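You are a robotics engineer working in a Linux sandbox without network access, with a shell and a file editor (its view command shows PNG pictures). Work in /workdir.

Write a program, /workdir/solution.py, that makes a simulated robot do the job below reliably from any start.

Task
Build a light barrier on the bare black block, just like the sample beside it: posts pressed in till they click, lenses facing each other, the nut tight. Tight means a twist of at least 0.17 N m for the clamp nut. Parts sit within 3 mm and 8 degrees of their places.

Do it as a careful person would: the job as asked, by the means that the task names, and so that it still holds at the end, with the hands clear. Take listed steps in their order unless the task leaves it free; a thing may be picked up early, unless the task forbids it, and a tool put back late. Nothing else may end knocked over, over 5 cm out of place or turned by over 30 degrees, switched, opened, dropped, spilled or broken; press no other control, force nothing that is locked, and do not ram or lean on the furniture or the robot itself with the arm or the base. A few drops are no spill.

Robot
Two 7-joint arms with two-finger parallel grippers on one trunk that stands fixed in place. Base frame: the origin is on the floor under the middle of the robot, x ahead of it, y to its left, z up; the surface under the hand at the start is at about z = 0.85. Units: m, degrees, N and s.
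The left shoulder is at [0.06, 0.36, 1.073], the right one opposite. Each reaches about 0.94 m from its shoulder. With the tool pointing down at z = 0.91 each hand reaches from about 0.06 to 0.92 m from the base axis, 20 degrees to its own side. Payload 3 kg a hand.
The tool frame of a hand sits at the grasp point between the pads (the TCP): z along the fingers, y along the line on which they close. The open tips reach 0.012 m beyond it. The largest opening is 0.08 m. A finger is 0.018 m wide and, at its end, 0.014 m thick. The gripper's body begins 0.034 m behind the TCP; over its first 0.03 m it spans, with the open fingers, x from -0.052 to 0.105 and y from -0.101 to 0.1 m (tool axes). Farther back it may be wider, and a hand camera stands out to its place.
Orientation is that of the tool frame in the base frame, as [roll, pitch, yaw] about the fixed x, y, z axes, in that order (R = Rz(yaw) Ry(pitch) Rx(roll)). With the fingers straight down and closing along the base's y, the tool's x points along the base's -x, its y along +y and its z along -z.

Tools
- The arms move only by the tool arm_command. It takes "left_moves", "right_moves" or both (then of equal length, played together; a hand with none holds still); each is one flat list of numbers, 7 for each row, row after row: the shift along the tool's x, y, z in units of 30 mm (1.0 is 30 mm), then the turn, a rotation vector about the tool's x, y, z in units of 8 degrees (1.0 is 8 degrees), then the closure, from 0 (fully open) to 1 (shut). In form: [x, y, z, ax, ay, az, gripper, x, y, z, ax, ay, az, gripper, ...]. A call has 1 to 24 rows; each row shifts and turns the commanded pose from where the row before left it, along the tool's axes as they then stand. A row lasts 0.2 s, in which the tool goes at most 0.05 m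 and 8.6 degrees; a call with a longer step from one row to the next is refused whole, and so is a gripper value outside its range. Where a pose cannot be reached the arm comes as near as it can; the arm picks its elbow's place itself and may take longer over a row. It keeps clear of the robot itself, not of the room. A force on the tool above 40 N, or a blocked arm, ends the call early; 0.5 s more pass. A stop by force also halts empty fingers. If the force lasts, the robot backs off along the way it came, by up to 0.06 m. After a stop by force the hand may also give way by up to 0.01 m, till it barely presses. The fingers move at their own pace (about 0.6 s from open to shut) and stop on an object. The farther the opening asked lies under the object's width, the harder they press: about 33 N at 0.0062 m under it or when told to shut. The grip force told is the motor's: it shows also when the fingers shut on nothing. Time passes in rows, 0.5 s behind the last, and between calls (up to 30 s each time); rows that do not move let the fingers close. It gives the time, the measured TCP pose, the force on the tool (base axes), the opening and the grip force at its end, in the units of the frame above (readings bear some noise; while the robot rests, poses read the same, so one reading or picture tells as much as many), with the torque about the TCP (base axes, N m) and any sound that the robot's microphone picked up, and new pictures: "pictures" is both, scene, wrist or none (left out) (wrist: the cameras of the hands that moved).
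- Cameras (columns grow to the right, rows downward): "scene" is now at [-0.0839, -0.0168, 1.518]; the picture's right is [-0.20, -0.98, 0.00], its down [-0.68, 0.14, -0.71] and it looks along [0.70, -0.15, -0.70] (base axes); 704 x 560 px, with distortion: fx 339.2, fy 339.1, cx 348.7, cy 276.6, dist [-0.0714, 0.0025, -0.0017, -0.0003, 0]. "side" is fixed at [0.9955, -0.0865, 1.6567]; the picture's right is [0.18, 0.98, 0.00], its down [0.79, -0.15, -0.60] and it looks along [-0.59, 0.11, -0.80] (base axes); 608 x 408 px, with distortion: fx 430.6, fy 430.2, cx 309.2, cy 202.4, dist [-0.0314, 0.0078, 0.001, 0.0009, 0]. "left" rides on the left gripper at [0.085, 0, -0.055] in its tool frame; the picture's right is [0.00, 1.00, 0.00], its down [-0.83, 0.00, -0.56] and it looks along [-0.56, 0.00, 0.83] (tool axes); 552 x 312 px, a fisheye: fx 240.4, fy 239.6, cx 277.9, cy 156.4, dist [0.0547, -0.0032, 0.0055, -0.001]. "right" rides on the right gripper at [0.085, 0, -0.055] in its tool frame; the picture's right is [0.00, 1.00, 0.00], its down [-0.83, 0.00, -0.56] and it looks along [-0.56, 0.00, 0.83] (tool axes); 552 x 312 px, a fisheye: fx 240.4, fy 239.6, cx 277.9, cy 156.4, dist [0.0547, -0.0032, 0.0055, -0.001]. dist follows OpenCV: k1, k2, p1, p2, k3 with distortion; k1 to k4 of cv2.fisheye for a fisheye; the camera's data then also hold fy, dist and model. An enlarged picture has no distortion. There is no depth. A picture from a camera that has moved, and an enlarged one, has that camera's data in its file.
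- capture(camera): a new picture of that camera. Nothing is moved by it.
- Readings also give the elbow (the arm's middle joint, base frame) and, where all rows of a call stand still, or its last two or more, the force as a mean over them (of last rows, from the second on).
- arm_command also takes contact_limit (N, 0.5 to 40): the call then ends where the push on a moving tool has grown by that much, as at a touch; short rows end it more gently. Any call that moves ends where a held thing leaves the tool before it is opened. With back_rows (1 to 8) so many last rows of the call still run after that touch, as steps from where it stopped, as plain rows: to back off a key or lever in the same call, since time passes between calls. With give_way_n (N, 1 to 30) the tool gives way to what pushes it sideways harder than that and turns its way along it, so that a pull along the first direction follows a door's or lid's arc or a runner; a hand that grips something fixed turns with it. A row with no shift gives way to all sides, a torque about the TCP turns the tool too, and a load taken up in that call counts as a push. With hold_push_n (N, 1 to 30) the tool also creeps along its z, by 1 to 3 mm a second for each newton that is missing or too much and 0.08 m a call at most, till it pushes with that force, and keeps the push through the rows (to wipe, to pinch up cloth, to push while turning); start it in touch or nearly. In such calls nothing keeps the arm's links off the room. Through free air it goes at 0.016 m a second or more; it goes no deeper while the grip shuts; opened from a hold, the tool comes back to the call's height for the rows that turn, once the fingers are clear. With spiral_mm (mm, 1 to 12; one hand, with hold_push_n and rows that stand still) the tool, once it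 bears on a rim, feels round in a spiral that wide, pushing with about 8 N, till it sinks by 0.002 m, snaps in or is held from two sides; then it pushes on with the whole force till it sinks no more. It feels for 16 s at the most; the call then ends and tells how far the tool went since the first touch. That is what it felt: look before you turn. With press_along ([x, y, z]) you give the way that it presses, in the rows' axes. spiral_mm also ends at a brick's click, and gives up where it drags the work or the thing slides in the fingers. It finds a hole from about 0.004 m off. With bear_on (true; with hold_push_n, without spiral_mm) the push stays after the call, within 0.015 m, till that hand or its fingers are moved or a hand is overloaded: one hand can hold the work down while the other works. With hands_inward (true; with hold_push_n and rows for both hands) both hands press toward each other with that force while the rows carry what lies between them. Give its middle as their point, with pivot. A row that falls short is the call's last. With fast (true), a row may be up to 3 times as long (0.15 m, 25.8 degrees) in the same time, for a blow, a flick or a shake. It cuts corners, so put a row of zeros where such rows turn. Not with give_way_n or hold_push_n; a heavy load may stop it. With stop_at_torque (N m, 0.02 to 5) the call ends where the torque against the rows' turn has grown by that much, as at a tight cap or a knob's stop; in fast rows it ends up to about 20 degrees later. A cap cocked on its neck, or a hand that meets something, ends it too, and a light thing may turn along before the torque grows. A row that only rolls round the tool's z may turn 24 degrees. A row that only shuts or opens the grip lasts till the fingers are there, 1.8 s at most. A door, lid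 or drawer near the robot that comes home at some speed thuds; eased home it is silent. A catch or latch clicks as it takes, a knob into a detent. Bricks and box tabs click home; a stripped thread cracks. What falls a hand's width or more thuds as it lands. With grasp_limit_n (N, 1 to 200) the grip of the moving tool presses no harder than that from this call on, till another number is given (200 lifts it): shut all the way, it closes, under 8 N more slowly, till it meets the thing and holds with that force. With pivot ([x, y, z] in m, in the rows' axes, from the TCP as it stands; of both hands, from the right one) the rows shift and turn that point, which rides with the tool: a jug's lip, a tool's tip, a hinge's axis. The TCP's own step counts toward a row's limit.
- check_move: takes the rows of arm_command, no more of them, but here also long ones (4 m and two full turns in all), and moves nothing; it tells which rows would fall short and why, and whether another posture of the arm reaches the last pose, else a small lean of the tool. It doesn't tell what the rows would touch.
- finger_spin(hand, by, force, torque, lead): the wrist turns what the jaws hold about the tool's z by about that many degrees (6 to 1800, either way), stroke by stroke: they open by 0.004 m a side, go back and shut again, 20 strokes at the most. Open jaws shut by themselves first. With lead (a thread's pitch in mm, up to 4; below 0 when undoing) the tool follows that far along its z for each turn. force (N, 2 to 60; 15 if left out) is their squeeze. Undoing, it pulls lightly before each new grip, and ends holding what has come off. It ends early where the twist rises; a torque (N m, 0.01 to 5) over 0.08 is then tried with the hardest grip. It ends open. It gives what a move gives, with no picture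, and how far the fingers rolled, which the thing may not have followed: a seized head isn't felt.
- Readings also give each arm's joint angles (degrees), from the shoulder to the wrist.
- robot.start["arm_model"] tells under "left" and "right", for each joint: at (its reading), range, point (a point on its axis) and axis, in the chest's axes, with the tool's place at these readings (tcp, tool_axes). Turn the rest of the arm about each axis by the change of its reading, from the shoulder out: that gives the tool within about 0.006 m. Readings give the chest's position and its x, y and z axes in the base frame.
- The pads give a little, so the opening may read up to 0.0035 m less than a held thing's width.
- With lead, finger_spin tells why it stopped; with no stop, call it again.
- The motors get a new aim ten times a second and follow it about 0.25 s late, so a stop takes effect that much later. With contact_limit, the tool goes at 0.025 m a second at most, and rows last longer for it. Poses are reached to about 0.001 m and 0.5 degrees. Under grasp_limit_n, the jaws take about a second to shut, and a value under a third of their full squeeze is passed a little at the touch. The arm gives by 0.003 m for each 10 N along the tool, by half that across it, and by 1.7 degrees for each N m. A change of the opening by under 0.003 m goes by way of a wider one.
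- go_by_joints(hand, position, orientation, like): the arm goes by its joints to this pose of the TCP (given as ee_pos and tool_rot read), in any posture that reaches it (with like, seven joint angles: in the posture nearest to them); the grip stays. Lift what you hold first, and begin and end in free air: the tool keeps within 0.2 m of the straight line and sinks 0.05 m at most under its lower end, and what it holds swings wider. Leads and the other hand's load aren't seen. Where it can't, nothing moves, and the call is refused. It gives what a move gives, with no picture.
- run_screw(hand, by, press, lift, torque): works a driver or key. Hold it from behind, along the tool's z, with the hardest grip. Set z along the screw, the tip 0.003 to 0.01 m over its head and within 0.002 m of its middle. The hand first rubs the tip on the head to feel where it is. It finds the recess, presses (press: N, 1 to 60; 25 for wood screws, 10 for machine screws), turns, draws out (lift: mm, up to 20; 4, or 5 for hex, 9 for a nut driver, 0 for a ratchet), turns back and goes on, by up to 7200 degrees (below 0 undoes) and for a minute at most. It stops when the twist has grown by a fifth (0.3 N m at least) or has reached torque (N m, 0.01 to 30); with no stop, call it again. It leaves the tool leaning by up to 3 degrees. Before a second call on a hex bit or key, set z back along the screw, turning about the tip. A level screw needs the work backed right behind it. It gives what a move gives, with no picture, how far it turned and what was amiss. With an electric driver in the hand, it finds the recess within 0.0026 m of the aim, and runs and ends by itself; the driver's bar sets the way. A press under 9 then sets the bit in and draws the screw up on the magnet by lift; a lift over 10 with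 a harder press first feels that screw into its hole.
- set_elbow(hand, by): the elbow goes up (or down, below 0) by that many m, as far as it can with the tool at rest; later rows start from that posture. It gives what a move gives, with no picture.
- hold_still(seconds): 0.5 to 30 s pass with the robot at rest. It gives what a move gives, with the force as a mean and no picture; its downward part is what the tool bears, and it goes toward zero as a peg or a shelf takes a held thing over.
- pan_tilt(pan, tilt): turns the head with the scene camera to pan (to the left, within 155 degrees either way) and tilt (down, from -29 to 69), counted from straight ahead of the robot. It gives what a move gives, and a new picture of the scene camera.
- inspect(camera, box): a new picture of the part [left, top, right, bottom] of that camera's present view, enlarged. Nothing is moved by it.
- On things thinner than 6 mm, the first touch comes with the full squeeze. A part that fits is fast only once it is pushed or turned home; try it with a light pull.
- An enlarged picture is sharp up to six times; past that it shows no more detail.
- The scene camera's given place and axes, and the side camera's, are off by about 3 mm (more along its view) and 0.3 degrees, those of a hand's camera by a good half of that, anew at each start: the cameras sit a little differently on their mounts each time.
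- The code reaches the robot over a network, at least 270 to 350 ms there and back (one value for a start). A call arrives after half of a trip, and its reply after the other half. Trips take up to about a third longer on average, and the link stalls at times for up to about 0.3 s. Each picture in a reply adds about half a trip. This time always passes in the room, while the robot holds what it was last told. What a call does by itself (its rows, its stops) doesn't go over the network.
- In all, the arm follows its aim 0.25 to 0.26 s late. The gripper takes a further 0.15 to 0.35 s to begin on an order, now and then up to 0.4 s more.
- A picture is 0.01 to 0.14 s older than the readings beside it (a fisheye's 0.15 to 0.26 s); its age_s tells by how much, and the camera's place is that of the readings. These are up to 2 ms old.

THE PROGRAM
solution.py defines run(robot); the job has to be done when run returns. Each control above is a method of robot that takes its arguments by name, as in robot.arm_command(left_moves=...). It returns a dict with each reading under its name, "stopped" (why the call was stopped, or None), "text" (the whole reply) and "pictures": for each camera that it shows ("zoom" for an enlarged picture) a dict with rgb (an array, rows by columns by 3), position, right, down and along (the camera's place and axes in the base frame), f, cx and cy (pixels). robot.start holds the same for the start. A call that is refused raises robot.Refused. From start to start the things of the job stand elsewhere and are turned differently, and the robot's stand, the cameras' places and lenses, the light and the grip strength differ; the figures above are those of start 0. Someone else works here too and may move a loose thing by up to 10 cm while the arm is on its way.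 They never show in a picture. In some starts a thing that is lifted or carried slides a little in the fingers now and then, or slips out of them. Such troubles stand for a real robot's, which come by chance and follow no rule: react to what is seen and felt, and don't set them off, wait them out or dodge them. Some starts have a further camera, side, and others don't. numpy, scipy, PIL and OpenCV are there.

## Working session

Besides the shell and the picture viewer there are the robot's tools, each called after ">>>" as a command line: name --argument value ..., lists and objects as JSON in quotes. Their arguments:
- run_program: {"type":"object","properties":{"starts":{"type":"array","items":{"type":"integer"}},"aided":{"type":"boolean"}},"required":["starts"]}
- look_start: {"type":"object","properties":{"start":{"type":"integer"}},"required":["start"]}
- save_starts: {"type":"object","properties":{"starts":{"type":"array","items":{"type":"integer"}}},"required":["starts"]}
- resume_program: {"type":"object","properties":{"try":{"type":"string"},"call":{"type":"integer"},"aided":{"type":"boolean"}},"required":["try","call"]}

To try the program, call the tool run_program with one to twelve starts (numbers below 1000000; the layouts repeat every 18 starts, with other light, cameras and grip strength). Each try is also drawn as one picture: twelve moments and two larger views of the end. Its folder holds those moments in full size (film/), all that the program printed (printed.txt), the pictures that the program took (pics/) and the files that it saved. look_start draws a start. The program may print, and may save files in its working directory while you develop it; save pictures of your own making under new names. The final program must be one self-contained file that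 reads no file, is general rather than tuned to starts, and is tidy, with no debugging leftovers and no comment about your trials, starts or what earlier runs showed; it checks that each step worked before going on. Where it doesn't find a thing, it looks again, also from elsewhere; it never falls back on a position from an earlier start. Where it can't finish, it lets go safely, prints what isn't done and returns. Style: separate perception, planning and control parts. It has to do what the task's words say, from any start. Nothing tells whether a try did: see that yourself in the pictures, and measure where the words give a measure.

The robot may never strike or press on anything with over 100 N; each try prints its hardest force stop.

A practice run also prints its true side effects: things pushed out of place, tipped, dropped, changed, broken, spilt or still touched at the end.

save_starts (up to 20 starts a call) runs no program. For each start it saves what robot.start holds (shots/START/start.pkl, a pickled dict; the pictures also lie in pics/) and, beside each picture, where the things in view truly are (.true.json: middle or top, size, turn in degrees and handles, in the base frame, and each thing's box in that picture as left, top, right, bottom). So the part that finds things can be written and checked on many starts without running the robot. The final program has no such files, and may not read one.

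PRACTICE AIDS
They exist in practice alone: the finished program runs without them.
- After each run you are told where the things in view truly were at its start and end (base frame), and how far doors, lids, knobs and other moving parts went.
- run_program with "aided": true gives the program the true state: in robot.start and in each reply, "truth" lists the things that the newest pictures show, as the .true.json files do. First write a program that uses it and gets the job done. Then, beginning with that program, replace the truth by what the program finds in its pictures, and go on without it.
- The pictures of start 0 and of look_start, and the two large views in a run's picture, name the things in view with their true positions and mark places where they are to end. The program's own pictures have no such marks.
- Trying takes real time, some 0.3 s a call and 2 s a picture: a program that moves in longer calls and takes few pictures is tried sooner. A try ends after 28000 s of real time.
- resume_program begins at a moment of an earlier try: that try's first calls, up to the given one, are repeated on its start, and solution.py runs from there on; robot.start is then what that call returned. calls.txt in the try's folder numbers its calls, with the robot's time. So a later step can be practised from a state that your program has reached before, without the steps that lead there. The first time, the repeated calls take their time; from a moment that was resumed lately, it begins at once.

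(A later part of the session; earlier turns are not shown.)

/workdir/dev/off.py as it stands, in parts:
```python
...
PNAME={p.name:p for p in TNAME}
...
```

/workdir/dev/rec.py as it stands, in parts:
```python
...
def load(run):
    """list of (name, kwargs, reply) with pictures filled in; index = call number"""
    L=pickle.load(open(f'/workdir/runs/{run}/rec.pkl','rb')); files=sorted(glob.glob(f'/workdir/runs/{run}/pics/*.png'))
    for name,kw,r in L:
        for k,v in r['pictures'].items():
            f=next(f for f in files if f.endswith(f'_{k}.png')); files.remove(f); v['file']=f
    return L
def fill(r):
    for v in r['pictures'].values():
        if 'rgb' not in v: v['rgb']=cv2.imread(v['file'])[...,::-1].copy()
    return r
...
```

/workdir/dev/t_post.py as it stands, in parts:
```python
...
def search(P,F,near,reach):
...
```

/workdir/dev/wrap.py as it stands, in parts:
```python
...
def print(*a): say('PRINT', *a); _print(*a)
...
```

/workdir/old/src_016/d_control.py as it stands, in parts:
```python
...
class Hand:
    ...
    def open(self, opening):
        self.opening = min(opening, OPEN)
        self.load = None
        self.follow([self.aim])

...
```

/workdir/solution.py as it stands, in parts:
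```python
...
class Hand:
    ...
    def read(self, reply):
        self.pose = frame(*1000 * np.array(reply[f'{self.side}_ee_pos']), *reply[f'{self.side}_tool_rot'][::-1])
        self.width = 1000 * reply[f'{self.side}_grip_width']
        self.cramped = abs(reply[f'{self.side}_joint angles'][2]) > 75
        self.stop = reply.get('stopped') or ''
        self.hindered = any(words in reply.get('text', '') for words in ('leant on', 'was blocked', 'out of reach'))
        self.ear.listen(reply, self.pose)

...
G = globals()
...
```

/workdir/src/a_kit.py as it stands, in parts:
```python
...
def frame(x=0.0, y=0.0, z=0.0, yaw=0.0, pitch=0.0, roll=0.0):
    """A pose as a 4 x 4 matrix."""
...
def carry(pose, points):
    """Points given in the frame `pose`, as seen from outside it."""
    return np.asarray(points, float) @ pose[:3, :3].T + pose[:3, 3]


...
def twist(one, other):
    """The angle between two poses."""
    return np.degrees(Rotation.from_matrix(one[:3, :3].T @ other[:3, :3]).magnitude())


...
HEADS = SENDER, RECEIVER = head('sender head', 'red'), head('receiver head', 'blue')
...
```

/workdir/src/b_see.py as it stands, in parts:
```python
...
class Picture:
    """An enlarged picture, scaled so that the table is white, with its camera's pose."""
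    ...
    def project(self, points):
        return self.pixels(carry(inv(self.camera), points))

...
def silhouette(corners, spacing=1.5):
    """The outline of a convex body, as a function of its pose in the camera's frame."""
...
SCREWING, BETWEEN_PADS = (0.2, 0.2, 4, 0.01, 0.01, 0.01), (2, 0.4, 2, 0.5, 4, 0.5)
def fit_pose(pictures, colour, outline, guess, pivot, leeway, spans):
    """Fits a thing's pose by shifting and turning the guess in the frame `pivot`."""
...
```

```bash
cd /workdir; cat dev/off.py dev/replay.py; grep -h "fit_held" runs/0[23]*/log.txt | python3 -c "
import sys,re,numpy as np
n=0
for l in sys.stdin:
    m=re.search(r'fit_held (\w+) \[(.*?)\] ([\d.]+)',l); v=np.array(m[2].split(),float); n+=1
    if abs(v[4])>1.0 and float(m[3])>0.5: print(l.strip()[:130])
print(n)" | awk '{print $4, $0}' | sort -s -k1,1 | cut -d' ' -f2- | head -120
```

```text
import sys,time,glob,re,pickle; sys.path.insert(0,'/workdir/dev')
from rec import load,fill
exec(''.join(open(f'/workdir/src/{n}.py').read() for n in __import__('os').environ.get('SRC','a_kit b_see c_plan d_control e_job').split()))
np.set_printoptions(precision=2,suppress=True,linewidth=200)
TNAME = {AMPLIFIER: 'fibre amplifier', STRAP: 'clamp strap', NUT: 'clamp nut', SENDER: 'sender head', RECEIVER: 'receiver head', POST: 'acrylic post'}
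def tool_at(L,i,side):
    while f'{side}_ee_pos' not in L[i][2]: i-=1
    r=L[i][2]; return frame(*1000*np.array(r[f'{side}_ee_pos']),*r[f'{side}_tool_rot'][::-1]), 1000*r[f'{side}_grip_width']
def shift_of(L,side):
    return (tool_at(L,0,side)[0]@CAMERA_MOUNT-Camera.given_pose(L[0][2]['pictures'][side]))[:3,3]
def pic(L,i,corr=np.eye(4),white=None):
    side=L[i][1]['camera']; d=fill(L[i][2])['pictures']['zoom']
    sh=shift_of(L,side) if side in SHOULDERS else np.zeros(3)
    return Picture(d,frame(*sh)@Camera.given_pose(d)@corr,table_colour(d['rgb']) if white is None else white)
def truth(L,i,name):
    return [t for t in L[i][2].get('truth') or [] if t['name']==name and 'centre' in t]
def tpose(t): return frame(t['centre'][0]*1e3,t['centre'][1]*1e3,850,t['yaw'])
if 'SHOULDERS' not in globals(): SHOULDERS={'left':0,'right':0}; CAMERA_MOUNT=frame(85, 0, -55, yaw=90, roll=-34.235)
PNAME={p.name:p for p in TNAME}
def dumps(pattern,kind):
    for f in sorted(glob.glob(f'/workdir/dev/dump/{pattern}.pkl')):
        for d in pickle.load(open(f,'rb')):
            if d['kind']==kind:
                w=d['world']; d['run']=f.split('/')[-1][:-4]
                d['world']=World(w['block'],w['sample'],w['holder'],[(PNAME[p],s) for p,s in w['design']],[(PNAME[p],s) for p,s in w['mounted']],{PNAME[p]:s for p,s in w['loose'].items()},w['stocked'],w['clutter'],w['bare_table'])
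                yield d
"""replay.py RUN_startS [upto]: runs the run's own solution.py on its record; dumps worlds and post views to dump/RUN.pkl"""
import sys,pickle,os,copy,numpy as np
from rec import load,fill
run=sys.argv[1]; upto=int(sys.argv[2]) if len(sys.argv)>2 else 10**6
L=load(run); G={'__name__':'sol'}
import types; m=types.ModuleType('sol'); sys.modules['sol']=m; G=m.__dict__
exec(open(f'/workdir/runs/{run}/solution.py').read(),G); G['REPLAY']=True
class End(BaseException): pass
class Fake:
    class Refused(Exception): pass
    def __init__(s): s.start=fill(L[0][2]); s.i=0
    def __getattr__(s,name):
        def g(**kw):
            s.i+=1
            if s.i>=len(L) or s.i>upto: raise End
            if L[s.i][0]!=name: print('diverged at',s.i); raise End
            return fill(copy.deepcopy(L[s.i][2]))
        return g
F=Fake(); D=[]
def wd(w): return dict(block=w.block,sample=w.sample,holder=w.holder,design=[(p.name,s) for p,s in w.design],mounted=[(p.name,s) for p,s in w.mounted],loose={p.name:s for p,s in w.loose.items()},stocked=list(w.stocked),clutter=w.clutter,bare_table=w.bare_table)
S=[None]
_i=G['Scout'].__init__
def init(s,*a): _i(s,*a); S[0]=s
G['Scout'].__init__=init
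_lp=G['locate_post']
def lp(pictures,near,reach,*a,**k):
    r=_lp(pictures,near,reach,*a,**k)
    idx=[i for i in range(F.i+1) if L[i][0]=='inspect'][-len(pictures):]
    D.append(dict(kind='post',call=F.i,idx=idx,near=near,reach=reach,pose=r[0],score=r[1],world=wd(S[0].world),cams=[p.camera for p in pictures],
        hidden=[np.packbits(p.hidden>0) for p in pictures],white=np.median(S[0].hands[L[idx[-1]][1]['camera']].camera.whites,0))); return r
G['locate_post']=lp
_ps=G['plan_step']
def ps(part,sources,seat,world,sc):
    D.append(dict(kind='plan',call=F.i,part=part.name,sources=sources,seat=seat,world=wd(world),side_costs=sc)); return _ps(part,sources,seat,world,sc)
G['plan_step']=ps
try: G['run'](F)
except End: pass
os.makedirs('dump',exist_ok=True); pickle.dump(D,open(f'dump/{run}.pkl','wb')); print(run,len(D),'to',F.i)
770
785.2 #393 fit_held blue [ 2.4  0.3  0.3  0.   4.8 -0.1] 0.68 err [ 0.1  0.3 -0.9] -0.5
798.8 #400 fit_held blue [ 0.1 -0.  -0.4 -0.   1.5  0. ] 0.67 err [-0.4  1.3 -0.1] -0.6 tilt 9
847.6 #413 fit_held blue [ 3.1  0.3 -0.1  0.   5.7 -0.1] 0.80 err [ 0.4  0.3 -0.2] 0.7
852.4 #415 fit_held blue [ 0.3  0.2 -0.4  0.   1.7 -0.1] 0.77 err [-0.2  0.5  0.3] 0.1 tilt 9
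564.7 #313 fit_held blue [ 2.3  0.2  0.4  0.   3.6 -0.1] 0.83 err [ 1.1 -1.3 -1.4] 0.3
1044.2 #476 fit_held blue [ 2.5  0.3 -0.1  0.   4.8 -0.1] 0.82 err [ 0.1  1.2 -0.2] -0.2
599.9 #327 fit_held blue [ 2.8  0.3 -0.5  0.   5.5 -0.1] 0.77 err [ 0.7 -1.2  1.4] -0.4 tilt 1
575.9 #320 fit_held blue [ 0.9 -0.1  1.7 -0.   2.7  0. ] 0.68 err [ 0.4 -0.3  0.3] 0.1 tilt 3
672.4 #366 fit_held blue [ 2.5 -0.1 -0.1 -0.   4.9  0.1] 0.85 err [-0.1 -0.4 -0.6] 0.8
676.5 #368 fit_held blue [ 0.6  0.3  0.3  0.   1.9 -0.1] 0.80 err [-0.2  0.2 -0.1] -0.1 tilt 10
529.9 #258 fit_held blue [ 0.1  0.3  0.2  0.1 -1.1 -0.2] 0.70 err [-0.2 -0.7 -0.1] -0.8
315.9 #158 fit_held blue [ 0.8  0.6  1.2  0.1  1.1 -0.3] 0.72 err [ 0.5  0.6 -0.1] 0.3 tilt 1
318.6 #160 fit_held blue [ 2.3 -0.6 -0.6 -0.1  5.1  0.2] 0.82 err [0.2 0.6 1.1] 0.4
324.4 #164 fit_held blue [ 0.4  0.3  0.2  0.   2.  -0.1] 0.72 err [-1.   0.6  1.6] -0.6 tilt 9
172.5 #94 fit_held brass [ 0.1  0.3  0.4 -0.  -1.1 -0.1] 0.80 err [ 1.1  0.5 -0.3] -1.2
485.2 #222 fit_held brass [ 3.2  0.2  2.1 -0.   2.3 -0. ] 0.52 err [ 3.9 -3.9 -3.5] -2.0 tilt 83
510.8 #233 fit_held brass [ 0.9  0.1  1.2 -0.   1.3 -0. ] 0.52 err [ 3.4 -2.5 -6.8] -6.7 tilt 96
227.6 #115 fit_held brass [-0.7  0.1  2.1 -0.   2.9 -0. ] 0.67 err [-1.3  1.4 -2.3] 0.5
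177.4 #102 fit_held brass [ 0.6  0.3 -0.2 -0.  -1.2 -0.1] 0.80 err [-0.   0.6  0.1] -4.8
203.7 #104 fit_held brass [ 0.1  0.4  0.8  0.  -1.6 -0.1] 0.85 err [-0.9 -0.1 -0.2] 5.7
206.6 #106 fit_held brass [ 0.4 -0.2  0.4 -0.  -1.4  0. ] 0.82 err [ 0.2  0.  -0.6] 5.7
212.4 #108 fit_held brass [-0.2  0.1  0.8 -0.  -1.2 -0. ] 0.84 err [-0.2  0.1 -0.2] 2.0
205.0 #101 fit_held brass [-0.2  0.5  0.6  0.  -1.2 -0.1] 0.82 err [ 1.4  0.7 -0.1] 5.3
219.8 #110 fit_held brass [-0.   0.4  0.3  0.  -1.4 -0.1] 0.90 err [0.6 0.8 0.1] 2.7
183.1 #97 fit_held brass [ 0.  -0.1  0.5 -0.  -1.2  0. ] 0.68 err [ 0.4  1.1 -0.9] 2.1
195.1 #111 fit_held brass [-0.1  0.2  0.3 -0.  -1.2 -0. ] 0.66 err [ 0.7  0.1 -0.4] -2.4
197.8 #113 fit_held brass [-0.6  0.4  0.5 -0.  -1.1 -0.1] 0.74 err [ 0.1  0.4 -0.3] -2.3
214.8 #111 fit_held brass [-0.5  0.3  0.5  0.  -1.6 -0.1] 0.90 err [ 0.1  0.2 -0.3] -7.2
217.7 #113 fit_held brass [-0.7 -0.   0.5  0.  -1.1 -0. ] 0.89 err [-0.3 -0.5 -0.9] 7.3
229.6 #120 fit_held brass [-0.  -0.2  0.7 -0.  -1.3  0. ] 0.84 err [ 0.2  0.1 -0.3] 6.6
182.8 #103 fit_held brass [-0.6  0.3  0.2 -0.  -1.2 -0. ] 0.79 err [ 0.3 -0.3 -0.5] 7.4
185.8 #105 fit_held brass [-0.7  0.3  0.3  0.  -1.4 -0. ] 0.73 err [ 0.6  0.3 -0.6] 7.4
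200.6 #109 fit_held brass [-1.5  0.  -0.1  0.  -1.1 -0. ] 0.81 err [1.2 0.1 0.2] -1.5
174.9 #96 fit_held brass [ 0.4 -0.2  0.6  0.  -1.4  0.1] 0.63 err [ 0.7  0.5 -0.2] 0.4
177.7 #98 fit_held brass [ 0.2 -0.3  0.5  0.  -1.4  0.1] 0.69 err [ 1.1  0.8 -0. ] 0.4
196.2 #105 fit_held brass [ 0.1 -0.2  0.1  0.  -1.3  0.1] 0.68 err [ 0.9  0.8 -0.1] 0.8
220.8 #112 fit_held brass [ 0.4 -0.1 -0.1 -0.  -1.5  0. ] 0.82 err [ 0.  -0.1 -0.1] 0.3
223.6 #114 fit_held brass [ 1.  -0.4  0.1 -0.  -1.6  0.1] 0.81 err [ 0.1  0.8 -0.5] 0.7
231.2 #117 fit_held brass [ 0.7 -0.3  0.6 -0.  -2.   0.1] 0.76 err [-0.6 -0.1  0. ] 0.8
191.4 #101 fit_held brass [ 0.1  0.1 -0.2 -0.  -1.7 -0. ] 0.81 err [ 0.8  1.  -0.2] 5.2
194.2 #103 fit_held brass [ 0.   0.1  0.   0.  -1.2 -0. ] 0.77 err [ 1.   1.1 -0.6] 5.2
201.5 #106 fit_held brass [-0.7  0.1  0.5  0.  -1.2 -0. ] 0.77 err [0.6 0.5 0.1] -1.0
305.7 #155 fit_held brass [-1.3  0.5  1.8  0.1 -1.3 -0.1] 0.60 err [ 0.1  0.8 -2.7] -6.8 tilt 1
308.2 #157 fit_held brass [-0.2 -0.1  0.8 -0.   1.4  0. ] 0.72 err [ 0.5  1.3 -2.9] -6.7 tilt 1
259.9 #124 fit_held brass [ 0.  -0.5  0.1  0.1 -1.6  0.1] 0.83 err [ 0.1  0.9 -0.7] -6.8 tilt 1
263.1 #126 fit_held brass [ 0.5 -0.3  0.3  0.  -1.6  0.1] 0.86 err [-0.7  0.7 -1. ] -6.6 tilt 1
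190.7 #101 fit_held brass [-0.7 -0.4  0.5  0.  -1.2  0.1] 0.65 err [-0.4  0.1 -0.1] 1.5
199.8 #105 fit_held brass [-0.5 -0.1  0.5 -0.  -1.5  0. ] 0.68 err [-0.7  0.1 -0. ] 1.1
240.0 #117 fit_held brass [ 0.7 -0.4  0.2 -0.  -1.6  0.1] 0.82 err [ 0.   0.2 -0.5] -3.9
242.8 #119 fit_held brass [ 0.4  0.   0.   0.  -1.5  0. ] 0.79 err [ 0.6 -0.4  0. ] -3.9
254.7 #126 fit_held brass [ 0.2 -0.3  0.1 -0.  -1.7  0.1] 0.85 err [ 0.6 -0.4  0.1] -4.4
227.3 #124 fit_held brass [ 0.6  0.4  0.5 -0.  -1.8 -0.1] 0.84 err [-0.1  0.1 -0.8] 2.8
230.1 #126 fit_held brass [ 0.3  0.1  0.1 -0.  -1.6 -0. ] 0.79 err [-0.1 -0.4 -0.8] 2.8
250.2 #129 fit_held brass [ 0.2  0.1  0.2 -0.  -1.3 -0.1] 0.82 err [-0.  -0.3  0.2] 3.9
242.2 #124 fit_held brass [-0.4  0.3  0.1 -0.  -1.5 -0. ] 0.80 err [-0.6  0.3  0.3] -5.3
245.5 #126 fit_held brass [-0.3  0.1  0.1 -0.  -1.6 -0. ] 0.85 err [ 0.1  0.3 -0.2] -5.4
256.0 #132 fit_held brass [-0.2  0.3  0.4 -0.  -1.5 -0. ] 0.85 err [-0.6 -0.5  0.1] -6.3
279.1 #137 fit_held brass [-0.3 -0.1  0.1 -0.  -1.1  0. ] 0.85 err [ 0.1  0.3 -0.6] -5.5
233.8 #130 fit_held brass [ 0.2 -0.1  0.5  0.  -1.6  0. ] 0.82 err [ 0.2 -0.4 -0.5] -3.0
235.5 #127 fit_held brass [ 0.1 -0.3  0.7  0.  -1.4  0.1] 0.83 err [-0.5 -0.2 -0.7] -6.1
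238.3 #129 fit_held brass [ 0.  -0.   0.9  0.  -1.4  0. ] 0.77 err [ 0.2  0.7 -0. ] -6.1
250.1 #136 fit_held brass [-0.3 -0.3  0.4  0.  -1.2  0.1] 0.83 err [-0.3  0.2  0.3] -6.2
222.8 #120 fit_held brass [ 0.5  0.4 -0.4 -0.  -1.3 -0.1] 0.65 err [-0.3 -0.8  0.3] -1.7
225.6 #122 fit_held brass [-0.1 -0.1  0.1 -0.  -1.7  0. ] 0.69 err [-0.1 -0.1 -0.8] -2.2
231.5 #119 fit_held brass [-0.1  0.1 -0.  -0.  -1.1 -0. ] 0.90 err [-0.3  0.6 -0.4] 1.9
268.1 #137 fit_held brass [-0.1  0.1  0.2  0.  -1.9 -0. ] 0.85 err [-0.3  0.  -0. ] 4.4
270.9 #139 fit_held brass [ 0.1 -0.3  0.1 -0.  -1.6  0. ] 0.85 err [-0.1 -0.1 -0.2] 3.9
283.4 #146 fit_held brass [-0.3 -0.2  0.5  0.  -1.7  0. ] 0.85 err [-0.2 -0.3  0.1] 2.7
247.1 #133 fit_held brass [ 0.1 -0.4  0.4 -0.  -1.7  0.1] 0.88 err [-0.   0.1 -0.1] 4.5
250.0 #135 fit_held brass [-0.2  0.   0.4 -0.  -1.4 -0. ] 0.90 err [-0.   0.  -0.6] 4.4
224.4 #128 fit_held brass [ 0.2  0.2  0.  -0.  -1.7 -0. ] 0.79 err [ 0.1 -0.5 -0.1] -3.6
227.1 #130 fit_held brass [-0.4 -0.2  0.5 -0.  -1.4  0.1] 0.73 err [ 0.4 -0.2 -0.9] -3.5
273.8 #140 fit_held brass [ 0.2  0.   0.3 -0.  -1.6 -0. ] 0.78 err [-0.5  0.8 -0.3] 1.2
276.9 #142 fit_held brass [ 0.   0.   0.3 -0.  -1.5 -0. ] 0.78 err [-0.4  0.4 -0.6] 1.1
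508.9 #219 fit_held brass [-0.2 -0.2  0.7  0.  -1.4  0.1] 0.70 err [-0.3  0.8 -1. ] 3.4 tilt 1
519.3 #226 fit_held brass [-0.1 -0.2  0.7  0.  -1.1  0. ] 0.78 err [-0.5  0.2 -0. ] 2.3
254.0 #138 fit_held brass [-0.4  0.   0.2 -0.  -1.1 -0. ] 0.73 err [ 0.1  0.7 -0.5] 0.6
241.6 #120 fit_held brass [ 0.8  0.2  0.1  0.  -1.9 -0.1] 0.84 err [-0.6  0.6  0.2] 2.6
244.6 #122 fit_held brass [ 0.4 -0.1  0.1 -0.  -1.7 -0. ] 0.87 err [-0.3 -0.1  0.3] 2.6
255.3 #128 fit_held brass [ 0.2  0.   0.4 -0.  -1.4 -0. ] 0.84 err [-0.6  0.2  0.1] 2.5
294.7 #141 fit_held brass [-0.1  0.2  0.3 -0.  -1.6 -0.1] 0.85 err [-0.1  0.7 -0.3] 5.0
297.8 #143 fit_held brass [ 0.3 -0.2  0.3 -0.  -1.5  0. ] 0.79 err [ 0.8  0.3 -0.7] 5.1
306.8 #147 fit_held brass [-0.  -0.2  0.2 -0.  -1.2  0. ] 0.79 err [0.6 0.4 0.1] 5.2
239.4 #121 fit_held brass [-0.1 -0.2  1.1  0.  -1.2  0. ] 0.74 err [-0.5 -0.6 -0.4] 0.5
242.5 #123 fit_held brass [-0.3 -0.1  0.5  0.  -1.5  0. ] 0.74 err [-0.2 -0.3 -0.4] 0.5
271.2 #123 fit_held brass [-0.6 -0.3 -0.   0.  -1.5  0.1] 0.81 err [ 0.  -0.5 -0.8] -4.3
274.2 #125 fit_held brass [-0.4 -0.1  0.3  0.  -1.4  0. ] 0.82 err [ 0.1 -0.7 -0.1] -4.3
285.8 #132 fit_held brass [-0.5  0.   0.3  0.  -1.5  0. ] 0.65 err [-0.5  0.  -0. ] -2.0
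313.8 #148 fit_held brass [ 2.1  0.7  3.6 -0.2  4.3 -0.1] 0.83 err [-0.  -2.3 -2.1] -6.6
158.0 #70 fit_held green [-1.8  0.4  1.8  0.1  6.8 -0.3] 0.99 err [ 0.9 -0.1 -0.4] -0.2 tilt 7
210.9 #86 fit_held green [-0.4  0.3  5.   0.1  3.8 -0. ] 0.84 err [ 0.3 -0.1  0.4] -0.0 tilt 4
213.3 #88 fit_held green [-0.4 -0.1  0.4 -0.  14.5  0. ] 0.99 err [-0.2  0.3 -0.6] -0.5
223.6 #93 fit_held green [-0.2 -0.3  0.9 -0.2 14.6  0.1] 0.93 err [ 0.1  0.3 -1.3] -0.6 tilt 1
145.1 #72 fit_held green [-1.6 -0.1  1.6 -0.4 -8.5  0.5] 0.89 err [ 0.7  0.7 -0.2] 1.0 tilt 9
147.9 #74 fit_held green [-0.3  0.3  0.5 -0.1 -1.6  0. ] 1.00 err [ 0.5  0.8 -0.2] 0.7 tilt 1
171.2 #79 fit_held green [-0.3  0.2  0.4 -0.1 -2.   0. ] 0.94 err [ 1.   1.5 -0.8] 1.1 tilt 1
138.5 #75 fit_held green [-3.1  0.2  4.1 -0.2 -4.  -0. ] 0.81 err [ 2.5 -2.5 -0.2] -0.6 tilt 8
151.1 #82 fit_held green [ 3.2 -0.4  0.9 -0.1 13.2  0.2] 0.98 err [-0.  -0.9 -1.3] -0.0
182.0 #98 fit_held green [-0.5  0.2  0.2 -0.2 14.7  0. ] 0.99 err [ 1.3 -0.8 -1.5] -0.2
194.6 #94 fit_held green [ -3.6  -0.1   1.5  -0.1 -14.2   0. ] 0.91 err [-2.7  2.5 -0. ] -0.1 tilt 4
207.1 #101 fit_held green [ 4.1  0.1 -0.3  0.1 13.4 -0.1] 0.88 err [-0.8  0.4 -1. ] -0.4
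185.5 #96 fit_held green [ 0.6 -0.4  3.8 -0.4 -3.   0.1] 0.97 err [-0.3  0.5  0.2] -0.0 tilt 3
248.5 #123 fit_held green [ 0.2 -0.1  1.6 -0.4 -1.7  0. ] 0.90 err [ 0.3 -0.4 -0.1] -0.5 tilt 2
429.7 #235 fit_held red [ 0.7  0.1 -0.  -0.   1.1 -0. ] 0.90 err [ 0.9  0.6 -0. ] -0.6
486.8 #244 fit_held red [ 2.2  0.  -0.3  0.   4.8 -0. ] 0.90 err [0.2 0.2 1.1] -0.1
492.1 #246 fit_held red [ 0.5  0.  -0.2  0.   2.2 -0. ] 0.85 err [-0.3  0.3  1.7] 0.3 tilt 10
435.4 #233 fit_held red [ 2.5  0.3  0.1  0.1  4.9 -0.1] 0.80 err [-0.6  0.8  0.6] -0.2
440.7 #235 fit_held red [ 2.   0.1  2.6 -0.  -7.7 -0. ] 0.93 err [3.4 0.1 1.8] -0.1 tilt 10
475.9 #258 fit_held red [ 3.2  0.2  0.4  0.   5.7 -0.1] 0.83 err [-0.5  0.4  0.3] 0.5
488.9 #265 fit_held red [ 2.2 -0.   2.2  0.  -7.7 -0. ] 0.88 err [ 2.4 -2.6  1.1] 0.2 tilt 9
493.4 #269 fit_held red [ 1.1 -0.  -0.5 -0.  -1.5  0. ] 0.87 err [ 2.8 -2.6  0.2] 0.2 tilt 47
498.7 #271 fit_held red [ 0.9  0.1 -0.4 -0.  -1.3 -0. ] 0.92 err [-2.2 -3.7 -0.2] -0.2 tilt 47
581.3 #296 fit_held red [ 0.4 -0.  -0.1 -0.  -3.   0. ] 0.97 err [-0.2  0.4  0.4] -0.8 tilt 90
809.6 #387 fit_held red [ 2.3  0.1  0.  -0.   4.9  0. ] 0.85 err [ 0.1 -0.1 -0.2] 0.1 tilt 1
822.6 #394 fit_held red [ 0.4  0.1 -0.3  0.   1.9 -0.1] 0.78 err [ 0.4 -2.  -0.1] -0.1 tilt 9
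497.3 #268 fit_held red [ 0.5  0.1 -0.4  0.   1.3 -0.1] 0.83 err [ 0.2 -0.4 -0.1] 0.1
500.2 #270 fit_held red [ 0.6 -0.3 -0.3 -0.   1.3  0.1] 0.80 err [ 0.2 -0.4  0.6] 0.2
506.3 #276 fit_held red [-3.1  0.5 -0.4  0.1 -2.5 -0.2] 0.73 err [-0.5  0.1  1.2] -0.4
529.6 #291 fit_held red [-3.6  0.2 -0.3  0.1 -3.4 -0.1] 0.93 err [ 0.4 -0.1 -0.6] -0.3
```

```bash
cd /workdir; sed -n 26,96p src/b_see.py; sed -n 141,303p src/b_see.py; grep -n "fit_held \(red\|blue\)" runs/0[23]*/log.txt | awk '{print}' | python3 -c "
import sys,re,numpy as np
for l in sys.stdin:
    m=re.search(r'runs/(\S+)/log.*#(\d+) fit_held (\w+) \[(.*?)\] ([\d.]+)(.*)',l); v=np.array(m[4].split(),float)
    if abs(v[4])>2.2 or abs(v[0])>1.8: print(m[1],m[2],m[3],v,m[5],m[6])"
```

```text
    cast = np.median(unclipped / unclipped.mean(1, keepdims=True), 0)
    return cast * np.percentile((pixels / cast).max(1), 70)


class Picture:
    """An enlarged picture, scaled so that the table is white, with its camera's pose."""

    def __init__(self, data, camera, white):
        self.rgb = data['rgb'].astype(np.float32) / np.float32(white)
        self.camera = camera
        self.focal = data['f']
        self.middle = np.array([data['cx'], data['cy']])
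        self.shape = self.rgb.shape[:2]
        self.hsv = cv2.cvtColor(cv2.GaussianBlur(self.rgb, (0, 0), 0.7), cv2.COLOR_RGB2HSV)
        self.hidden = np.zeros(self.shape, np.uint8)    # where things stand in the way of a fit
        self._tones = {}

    @property
    def eye(self):
        return self.camera[:3, 3]

    def pixels(self, points):
        """The pixels of points that are given in the camera's frame."""
        return self.middle + self.focal * points[..., :2] / np.maximum(points[..., 2:], 5.0)

    def project(self, points):
        return self.pixels(carry(inv(self.camera), points))

    def on_level(self, pixel, height):
        """The point at this height that the pixel shows."""
        ray = self.camera[:3, :3] @ np.append((np.asarray(pixel) - self.middle) / self.focal, 1)
        return self.eye + ray * (height - self.eye[2]) / min(ray[2], -1e-3)

    def scale(self, point):
        """Pixels to the millimetre at this point."""
        return self.focal / max(carry(inv(self.camera), point)[2], 5.0)

    def shows(self, pixels, border=3):
        return np.all((pixels > border) & (pixels < np.array(self.shape[::-1]) - 1 - border), -1)

    def tone(self, colour):
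        """How strong a colour is, pixel by pixel. 'slate' is the faint blue of the holder."""
        if colour == 'slate':
            return np.clip(5 * cv2.GaussianBlur(self.tone('blue'), (0, 0), 1.0), -0.1, 0.5)
        if colour not in self._tones:
            mix = (1 / 3, 1 / 3, 1 / 3) if colour == 'light' else COLOURS[colour][2]
            self._tones[colour] = cv2.GaussianBlur(self.rgb @ np.float32(mix), (0, 0), 0.8)
        return self._tones[colour]

    def mask(self, colour):
        hue, spread, _ = COLOURS[colour]
        return ((np.abs(wrap(self.hsv[..., 0] - hue)) < spread) & (self.hsv[..., 1] > 0.24)
                & (self.tone(colour) > 0.11)).astype(np.uint8)

    def cover(self, bodies, margin=0):
        """A mask of what convex bodies, given by their corners, cover in the picture."""
        covered = np.zeros(self.shape, np.uint8)
        for corners in bodies:
            hull = cv2.convexHull(np.clip(self.project(corners), -9999, 9999).astype(np.int32))
            cv2.fillConvexPoly(covered, hull, 1)
            if margin:
                cv2.polylines(covered, [hull], True, 1, int(2 * margin) + 1)
        return covered

    def mean(self, layer, points):
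        """The mean of a layer over those of the points that the picture shows, or None."""
        pixels = self.project(points)
        pixels = pixels[self.shows(pixels, 1)]
        return float(sample(layer, pixels).mean()) if len(pixels) else None


def sample(layer, pixels):
    return map_coordinates(layer, [pixels[..., 1], pixels[..., 0]], np.float32, 1, 'nearest')


def disc(diameter):
    return cv2.getStructuringElement(cv2.MORPH_ELLIPSE, (2 * max(int(diameter / 2), 1) + 1,) * 2)


# ---- Fitting outlines to edges ---------------------------------------------------------

def along_polygon(corners, spacing, shortest=0.0):
    """Points along a closed polygon, away from its corners, and its directions there."""
    points, directions = [], []
    for start, end in zip(corners, np.roll(corners, -1, 0)):
        length = norm(end - start)
        if length > shortest:
            count = max(int(length / spacing), 1)
            shares = (np.arange(count) + 1) / (count + 1)
            points.append(start + shares[:, None] * (end - start))
            directions.append(np.tile((end - start) / length, (count, 1)))
    return np.concatenate(points), np.concatenate(directions)


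def silhouette(corners, spacing=1.5):
    """The outline of a convex body, as a function of its pose in the camera's frame."""
    def outline(seen):
        points = carry(seen, corners)
        flat = (1000 * points[:, :2] / points[:, 2:]).astype(np.float32)
        hull = cv2.convexHull(flat, clockwise=True, returnPoints=False).ravel()
        return along_polygon(corners[hull], spacing, 2.5)
    return outline


def rectangle(x, y, z, length, width):
    return np.array([[x + length / 2 * i, y + width / 2 * j, z] for i, j in ((1, 1), (-1, 1), (-1, -1), (1, -1))])


def joined(outlines):
    return tuple(map(np.concatenate, zip(*outlines)))


def block_outline(_seen):
    """The outer edges of the white rims and of the steel collars."""
    shapes = [rectangle(*rim) for rim in RIMS] + [ring(*place, COLLAR_TOP, 6.35, 14) for place in (STUD, PIN)]
    return joined(along_polygon(shape, 2.5) for shape in shapes)


def plate_outline(_seen):
    """The top of the holder's plate."""
    length, width, height = HOLDER[1] - HOLDER[0]
    return along_polygon(rectangle(0, 0, height, length - 0.6, width - 0.6), 2)


def holder_outline(seen):
    """The dark holder against the table, and the edges where its rims meet walls that show."""
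    plate, plate_directions = silhouette(bevelled(HOLDER[1] - HOLDER[0], (0.5, 0.5, 0.5)), 2)(seen)
    points, directions = joined(along_polygon(rectangle(*rim), 1.5) for rim in HOLDER_RIMS)
    sight = inv(seen)[:3, 3] - points
    shown = np.cross(sight, directions)[:, 2] > 0.12 * norm(sight, axis=1)
    return joined([(plate, -plate_directions), (points[shown], directions[shown])])


def find_edges(picture, colour, points, directions, span):
    """Searches across an outline, given in the camera's frame, for the step into `colour`.

    Returns the edges' pixels, the normals, which points are in view and which found an edge.
    """
    pixels = picture.pixels(points)
    along = picture.pixels(points + 0.1 * directions) - pixels
    inward = along[:, ::-1] * [1, -1] / np.maximum(norm(along, axis=1, keepdims=True), 1e-9)
    reach = max(span * picture.focal / np.median(points[:, 2]), 1.5)
    offsets = np.arange(-reach - 1.5, reach + 1.51, 0.5)
    profile = sample(picture.tone(colour), pixels[:, None] + offsets[:, None] * inward[:, None])
    steps = profile[:, 4:] - profile[:, :-4]
    strongest = steps.max(1, keepdims=True)
    peaks = (steps[:, 1:-1] >= np.maximum(steps[:, :-2], steps[:, 2:])) & (steps[:, 1:-1] > 0.6 * strongest)
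    best = np.where(peaks, np.abs(offsets[3:-3]), np.inf).argmin(1) + 1
    before, peak, after = (steps[np.arange(len(best)), best + i] for i in (-1, 0, 1))
    shift = offsets[2:-2][best] + 0.25 * (before - after) / np.minimum(before - 2 * peak + after, -1e-6)
    in_view = picture.shows(pixels) & (sample(picture.hidden, pixels) < 0.1)
    found = in_view & peaks.any(1) & (peak > 0.035)
    return pixels + np.where(found, shift, 0)[:, None] * inward, inward, in_view, found


@dataclass
class Fit:
    values: np.ndarray
    matched: int            # outline points that lie on an edge
    share: float            # their share of those in view
    pose: np.ndarray = None


def fit_outline(pictures, colour, outline, seen_as, leeway, spans, hints=None):
    """Finds the values for which `outline`, at the poses seen_as(values, picture), meets the edges.

    `leeway` is how far each value is expected to lie from zero; `spans` are the distances over
    which edges are sought, round by round. With `hints`, a pose for each picture, the first round
    seeks them there.
    """
    leeway = np.array(leeway, float)
    values = np.zeros(len(leeway))
    for span in spans:
        matches, in_view = [], 0
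        for index, picture in enumerate(pictures):
            seen = inv(picture.camera) @ hints[index] if hints else seen_as(values, picture)
            points, directions = outline(seen)
            edges, normals, visible, found = find_edges(
                picture, colour, carry(seen, points), directions @ seen[:3, :3].T, span)
            matches.append((picture, points[found], edges[found], normals[found]))
            in_view += visible.sum()

        def misses(trial):
            gaps = []
            for picture, points, edges, normals in matches:
                placed = carry(seen_as(trial, picture), points)
                gaps.append(((picture.pixels(placed) - edges) * normals).sum(1) * placed[:, 2] / picture.focal)
            return np.concatenate(gaps)

        gaps = misses(values)
        slopes = np.stack([(misses(values + 0.01 * step) - gaps) / 0.01 for step in np.diag(leeway)], 1)
        change = np.zeros(len(leeway))
        for softness in np.array([3, 2, 1.5, 1, 1, 1]) * max(0.12 * span, 0.12):
            weighted = slopes.T / (1 + ((gaps + slopes @ change) / softness) ** 2) / 0.5 ** 2
            change = -np.linalg.solve(weighted @ slopes + np.eye(len(leeway)), weighted @ gaps + values / leeway)
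        values, hints = values + change * leeway, None
    tolerance = max(0.4, 0.8 / pictures[0].focal * seen_as(values, pictures[0])[2, 3])
    matched = int((np.abs(misses(values)) < tolerance).sum())
    return Fit(values, matched, matched / max(in_view, 1))


# How far a fit may shift a thing along x, y and z, and turn it about z, y and x.
SLIDING, ANY_WAY = (4, 4, 0.01, 6, 0.01, 0.01), (2, 2, 2, 4, 4, 4)
SCREWING, BETWEEN_PADS = (0.2, 0.2, 4, 0.01, 0.01, 0.01), (2, 0.4, 2, 0.5, 4, 0.5)


def fit_pose(pictures, colour, outline, guess, pivot, leeway, spans):
    """Fits a thing's pose by shifting and turning the guess in the frame `pivot`."""
    local = inv(pivot) @ guess

    def pose(values):
        return pivot @ frame(*values) @ local

    fit = fit_outline(pictures, colour, outline, lambda values, picture: inv(picture.camera) @ pose(values),
                      leeway, spans)
    fit.pose = pose(np.where(np.array(leeway) > 0.01, fit.values, 0))
    return fit


def fit_block(pictures, guess, spans=(4, 2.5, 1.2, 0.7)):
    return fit_pose(pictures, 'light', block_outline, guess, guess, SLIDING, spans)


def fit_holder(picture, guess):
    rough = fit_pose([picture], 'slate', plate_outline, guess, guess, SLIDING, (6, 4, 2.5, 1.5)).pose
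    return fit_pose([picture], 'light', holder_outline, rough, rough, SLIDING, (1.2, 0.7))


def fit_part(pictures, part, guess, leeway=SLIDING, spans=(2.5, 1.2, 0.7)):
    if part is NUT:     # its outline does not tell its turn
        leeway = (*leeway[:3], 0.01, *leeway[4:])
    return fit_pose(pictures, part.colour, silhouette(part.coloured), guess, frame(*part.middle(guess)), leeway, spans)


020_start15 244 red [ 2.2  0.  -0.3  0.   4.8 -0. ] 0.90  err [0.2 0.2 1.1] -0.1
020_start2 233 red [ 2.5  0.3  0.1  0.1  4.9 -0.1] 0.80  err [-0.6  0.8  0.6] -0.2
020_start2 235 red [ 2.   0.1  2.6 -0.  -7.7 -0. ] 0.93  err [3.4 0.1 1.8] -0.1 tilt 10
020_start2 258 red [ 3.2  0.2  0.4  0.   5.7 -0.1] 0.83  err [-0.5  0.4  0.3] 0.5
020_start2 265 red [ 2.2 -0.   2.2  0.  -7.7 -0. ] 0.88  err [ 2.4 -2.6  1.1] 0.2 tilt 9
022_start1 296 red [ 0.4 -0.  -0.1 -0.  -3.   0. ] 0.97  err [-0.2  0.4  0.4] -0.8 tilt 90
022_start1 393 blue [ 2.4  0.3  0.3  0.   4.8 -0.1] 0.68  err [ 0.1  0.3 -0.9] -0.5
022_start7 413 blue [ 3.1  0.3 -0.1  0.   5.7 -0.1] 0.80  err [ 0.4  0.3 -0.2] 0.7
024_start12 313 blue [ 2.3  0.2  0.4  0.   3.6 -0.1] 0.83  err [ 1.1 -1.3 -1.4] 0.3
024_start5 476 blue [ 2.5  0.3 -0.1  0.   4.8 -0.1] 0.82  err [ 0.1  1.2 -0.2] -0.2
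024_start8 387 red [ 2.3  0.1  0.  -0.   4.9  0. ] 0.85  err [ 0.1 -0.1 -0.2] 0.1 tilt 1
030_start121 276 red [-3.1  0.5 -0.4  0.1 -2.5 -0.2] 0.73  err [-0.5  0.1  1.2] -0.4
030_start121 327 blue [ 2.8  0.3 -0.5  0.   5.5 -0.1] 0.77  err [ 0.7 -1.2  1.4] -0.4 tilt 1
030_start135 291 red [-3.6  0.2 -0.3  0.1 -3.4 -0.1] 0.93  err [ 0.4 -0.1 -0.6] -0.3
030_start135 300 red [ 2.8  0.1  1.1  0.   4.7 -0. ] 0.92  err [ 0.7  0.4 -0.7] -0.3 tilt 12
030_start177 320 blue [ 0.9 -0.1  1.7 -0.   2.7  0. ] 0.68  err [ 0.4 -0.3  0.3] 0.1 tilt 3
030_start25 281 red [ 2.6 -0.   1.9 -0.   1.3  0. ] 0.35  err [-4.9 -1.5  3.3] 23.3 tilt 3
030_start25 366 blue [ 2.5 -0.1 -0.1 -0.   4.9  0.1] 0.85  err [-0.1 -0.4 -0.6] 0.8
034_start11 154 red [ 2.6 -0.3 -0.4 -0.   5.7  0.1] 0.78  err [0.7 0.7 0.4] -0.3
034_start11 164 red [ 0.6  0.  -0.3 -0.   2.8 -0. ] 0.77  err [ 0.3 -0.3  0.8] -0.1 tilt 9
034_start15 188 red [-2.   0.1 -1.3  0.  -2.8 -0. ] 0.75  err [ 1.  -0.9  1.8] -0.2 tilt 1
034_start3 160 blue [ 2.3 -0.6 -0.6 -0.1  5.1  0.2] 0.82  err [0.2 0.6 1.1] 0.4
```

```bash
cd /workdir/dev; cat > dump_held.py <<'E'
"""replays a run and dumps the inputs of fit_held with the truth"""
import sys,pickle,os,copy,numpy as np,types
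from rec import load,fill
for run in sys.argv[1:]:
    L=load(run); m=types.ModuleType('sol'); sys.modules['sol']=m; G=m.__dict__
    exec(open(f'/workdir/runs/{run}/solution.py').read(),G); G['REPLAY']=True
    class End(BaseException): pass
    class Fake:
        class Refused(Exception): pass
        def __init__(s): s.start=fill(L[0][2]); s.i=0
        def __getattr__(s,name):
            def g(**kw):
                s.i+=1
                if s.i>=len(L): raise End
                if L[s.i][0]!=name: print('diverged at',s.i); raise End
                return fill(copy.deepcopy(L[s.i][2]))
            return g
    F=Fake(); D=[]; fh=G['fit_held']
    def f(picture,part,tool,guess):
        r=fh(picture,part,tool,guess)
        ts=[t for t in L[F.i][2].get('truth') or [] if t['name']==G['TNAME'][part] and 'centre' in t]
        raw=fill(copy.deepcopy(L[F.i][2]))['pictures']['zoom']
        white=raw['rgb'].reshape(-1,3).astype(float).sum(0)/picture.rgb.reshape(-1,3).astype(float).sum(0)
        D.append(dict(run=run,call=F.i,part=part.name,tool=tool,guess=guess,camera=picture.camera,white=white,file=raw['file'],f=raw['f'],cx=raw['cx'],cy=raw['cy'],truth=ts,pose=r.pose,share=r.share)); return r
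    G['fit_held']=f; G['_print']=lambda *a:None
    try: G['run'](F)
    except End: pass
    pickle.dump(D,open(f'dump/held_{run}.pkl','wb')); print(run,len(D),'to',F.i,'of',len(L),flush=True)
E
(timeout 560 python3 dump_held.py 030_start25 030_start121 030_start135 034_start11 034_start3 024_start8 032_start0 > /tmp/a.txt 2>&1 & timeout 560 python3 dump_held.py 024_start5 024_start12 034_start15 030_start177 032_start6 032_start28 032_start16 > /tmp/b.txt 2>&1; wait); cat /tmp/a.txt /tmp/b.txt
```

```text
030_start25 19 to 427 of 428
030_start121 18 to 353 of 354
030_start135 19 to 395 of 396
034_start11 16 to 301 of 302
034_start3 6 to 188 of 189
024_start8 17 to 461 of 462
032_start0 15 to 363 of 364
024_start5 20 to 504 of 505
024_start12 15 to 348 of 349
034_start15 13 to 268 of 269
030_start177 15 to 355 of 356
032_start6 20 to 451 of 452
032_start28 15 to 359 of 360
032_start16 15 to 363 of 364
```

```bash
cd /workdir/dev; cat > t_held.py <<'E'
from off import *
def cases():
    for f in sorted(glob.glob('/workdir/dev/dump/held_*.pkl')):
        for d in pickle.load(open(f,'rb')): yield d
def picture(d):
    return Picture(dict(rgb=cv2.imread(d['file'])[...,::-1],f=d['f'],cx=d['cx'],cy=d['cy']),d['camera'],d['white'])
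def draw(p,part,poses):
    im=np.ascontiguousarray(np.clip(p.rgb*200,0,255).astype(np.uint8)[...,::-1])
    for pose,c in poses:
        pts,_=silhouette(part.coloured)(inv(p.camera)@pose)
        for x,y in p.project(carry(pose,pts)): cv2.circle(im,(int(x),int(y)),2,c,-1)
    return im
if __name__=='__main__':
    ims=[]
    for d in cases():
        part=PNAME[d['part']]
        if part in HEADS and twist(d['pose'],d['guess'])>6:
            p=picture(d); o=silhouette(part.coloured); tool=d['tool']
            fits=[fit_pose([p],part.colour,o,tool@frame(pitch=s)@inv(tool)@d['guess'],tool,BETWEEN_PADS,(5,3,1.5,0.7)) for s in (0,-15,15)]
            print(d['run'],d['call'],[(round(f.share,2),f.matched,round(twist(f.pose,d['guess']))) for f in fits],d['truth'][0]['tilt'])
            ims.append(draw(p,part,[(fits[0].pose,(0,255,0)),(d['pose'],(0,255,255))]))
    ims+= [ims[0]*0]*(-len(ims)%3)
    cv2.imwrite('/workdir/pics/a.png',np.vstack([np.hstack(ims[i:i+3]) for i in range(0,len(ims),3)]))
E
python3 t_held.py
```

```text
024_start12 313 [(np.float64(0.73), 44, 0), (np.float64(0.83), 50, 11), (np.float64(0.47), 28, 11)] 0
024_start5 390 [(np.float64(0.3), 18, 0), (np.float64(0.5), 30, 10), (np.float64(0.64), 23, 16)] 59
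024_start5 476 [(np.float64(0.73), 44, 0), (np.float64(0.82), 49, 10), (np.float64(0.7), 42, 14)] 0
024_start8 387 [(np.float64(0.77), 46, 0), (np.float64(0.85), 51, 10), (np.float64(0.8), 48, 13)] 1
030_start121 276 [(np.float64(0.57), 34, 0), (np.float64(0.62), 37, 12), (np.float64(0.73), 44, 13)] 0
030_start121 327 [(np.float64(0.67), 40, 0), (np.float64(0.77), 46, 10), (np.float64(0.73), 44, 14)] 1
030_start135 291 [(np.float64(0.85), 51, 0), (np.float64(0.67), 40, 10), (np.float64(0.93), 56, 12)] 0
030_start135 300 [(np.float64(0.83), 50, 0), (np.float64(0.92), 55, 10), (np.float64(0.88), 53, 12)] 12
030_start25 281 [(np.float64(0.2), 12, 1), (np.float64(0.15), 9, 13), (np.float64(0.25), 15, 15)] 3
030_start25 366 [(np.float64(0.77), 46, 0), (np.float64(0.85), 51, 10), (np.float64(0.8), 48, 13)] 0
034_start11 154 [(np.float64(0.7), 42, 0), (np.float64(0.78), 47, 9), (np.float64(0.7), 42, 12)] 0
034_start15 120 [(np.float64(0.22), 13, 0), (np.float64(0.18), 11, 14), (np.float64(0.2), 12, 14)] 1
034_start15 188 [(np.float64(0.67), 40, 1), (np.float64(0.65), 39, 9), (np.float64(0.75), 45, 12)] 1
034_start3 160 [(np.float64(0.7), 42, 0), (np.float64(0.82), 49, 10), (np.float64(0.58), 35, 14)] 0
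```

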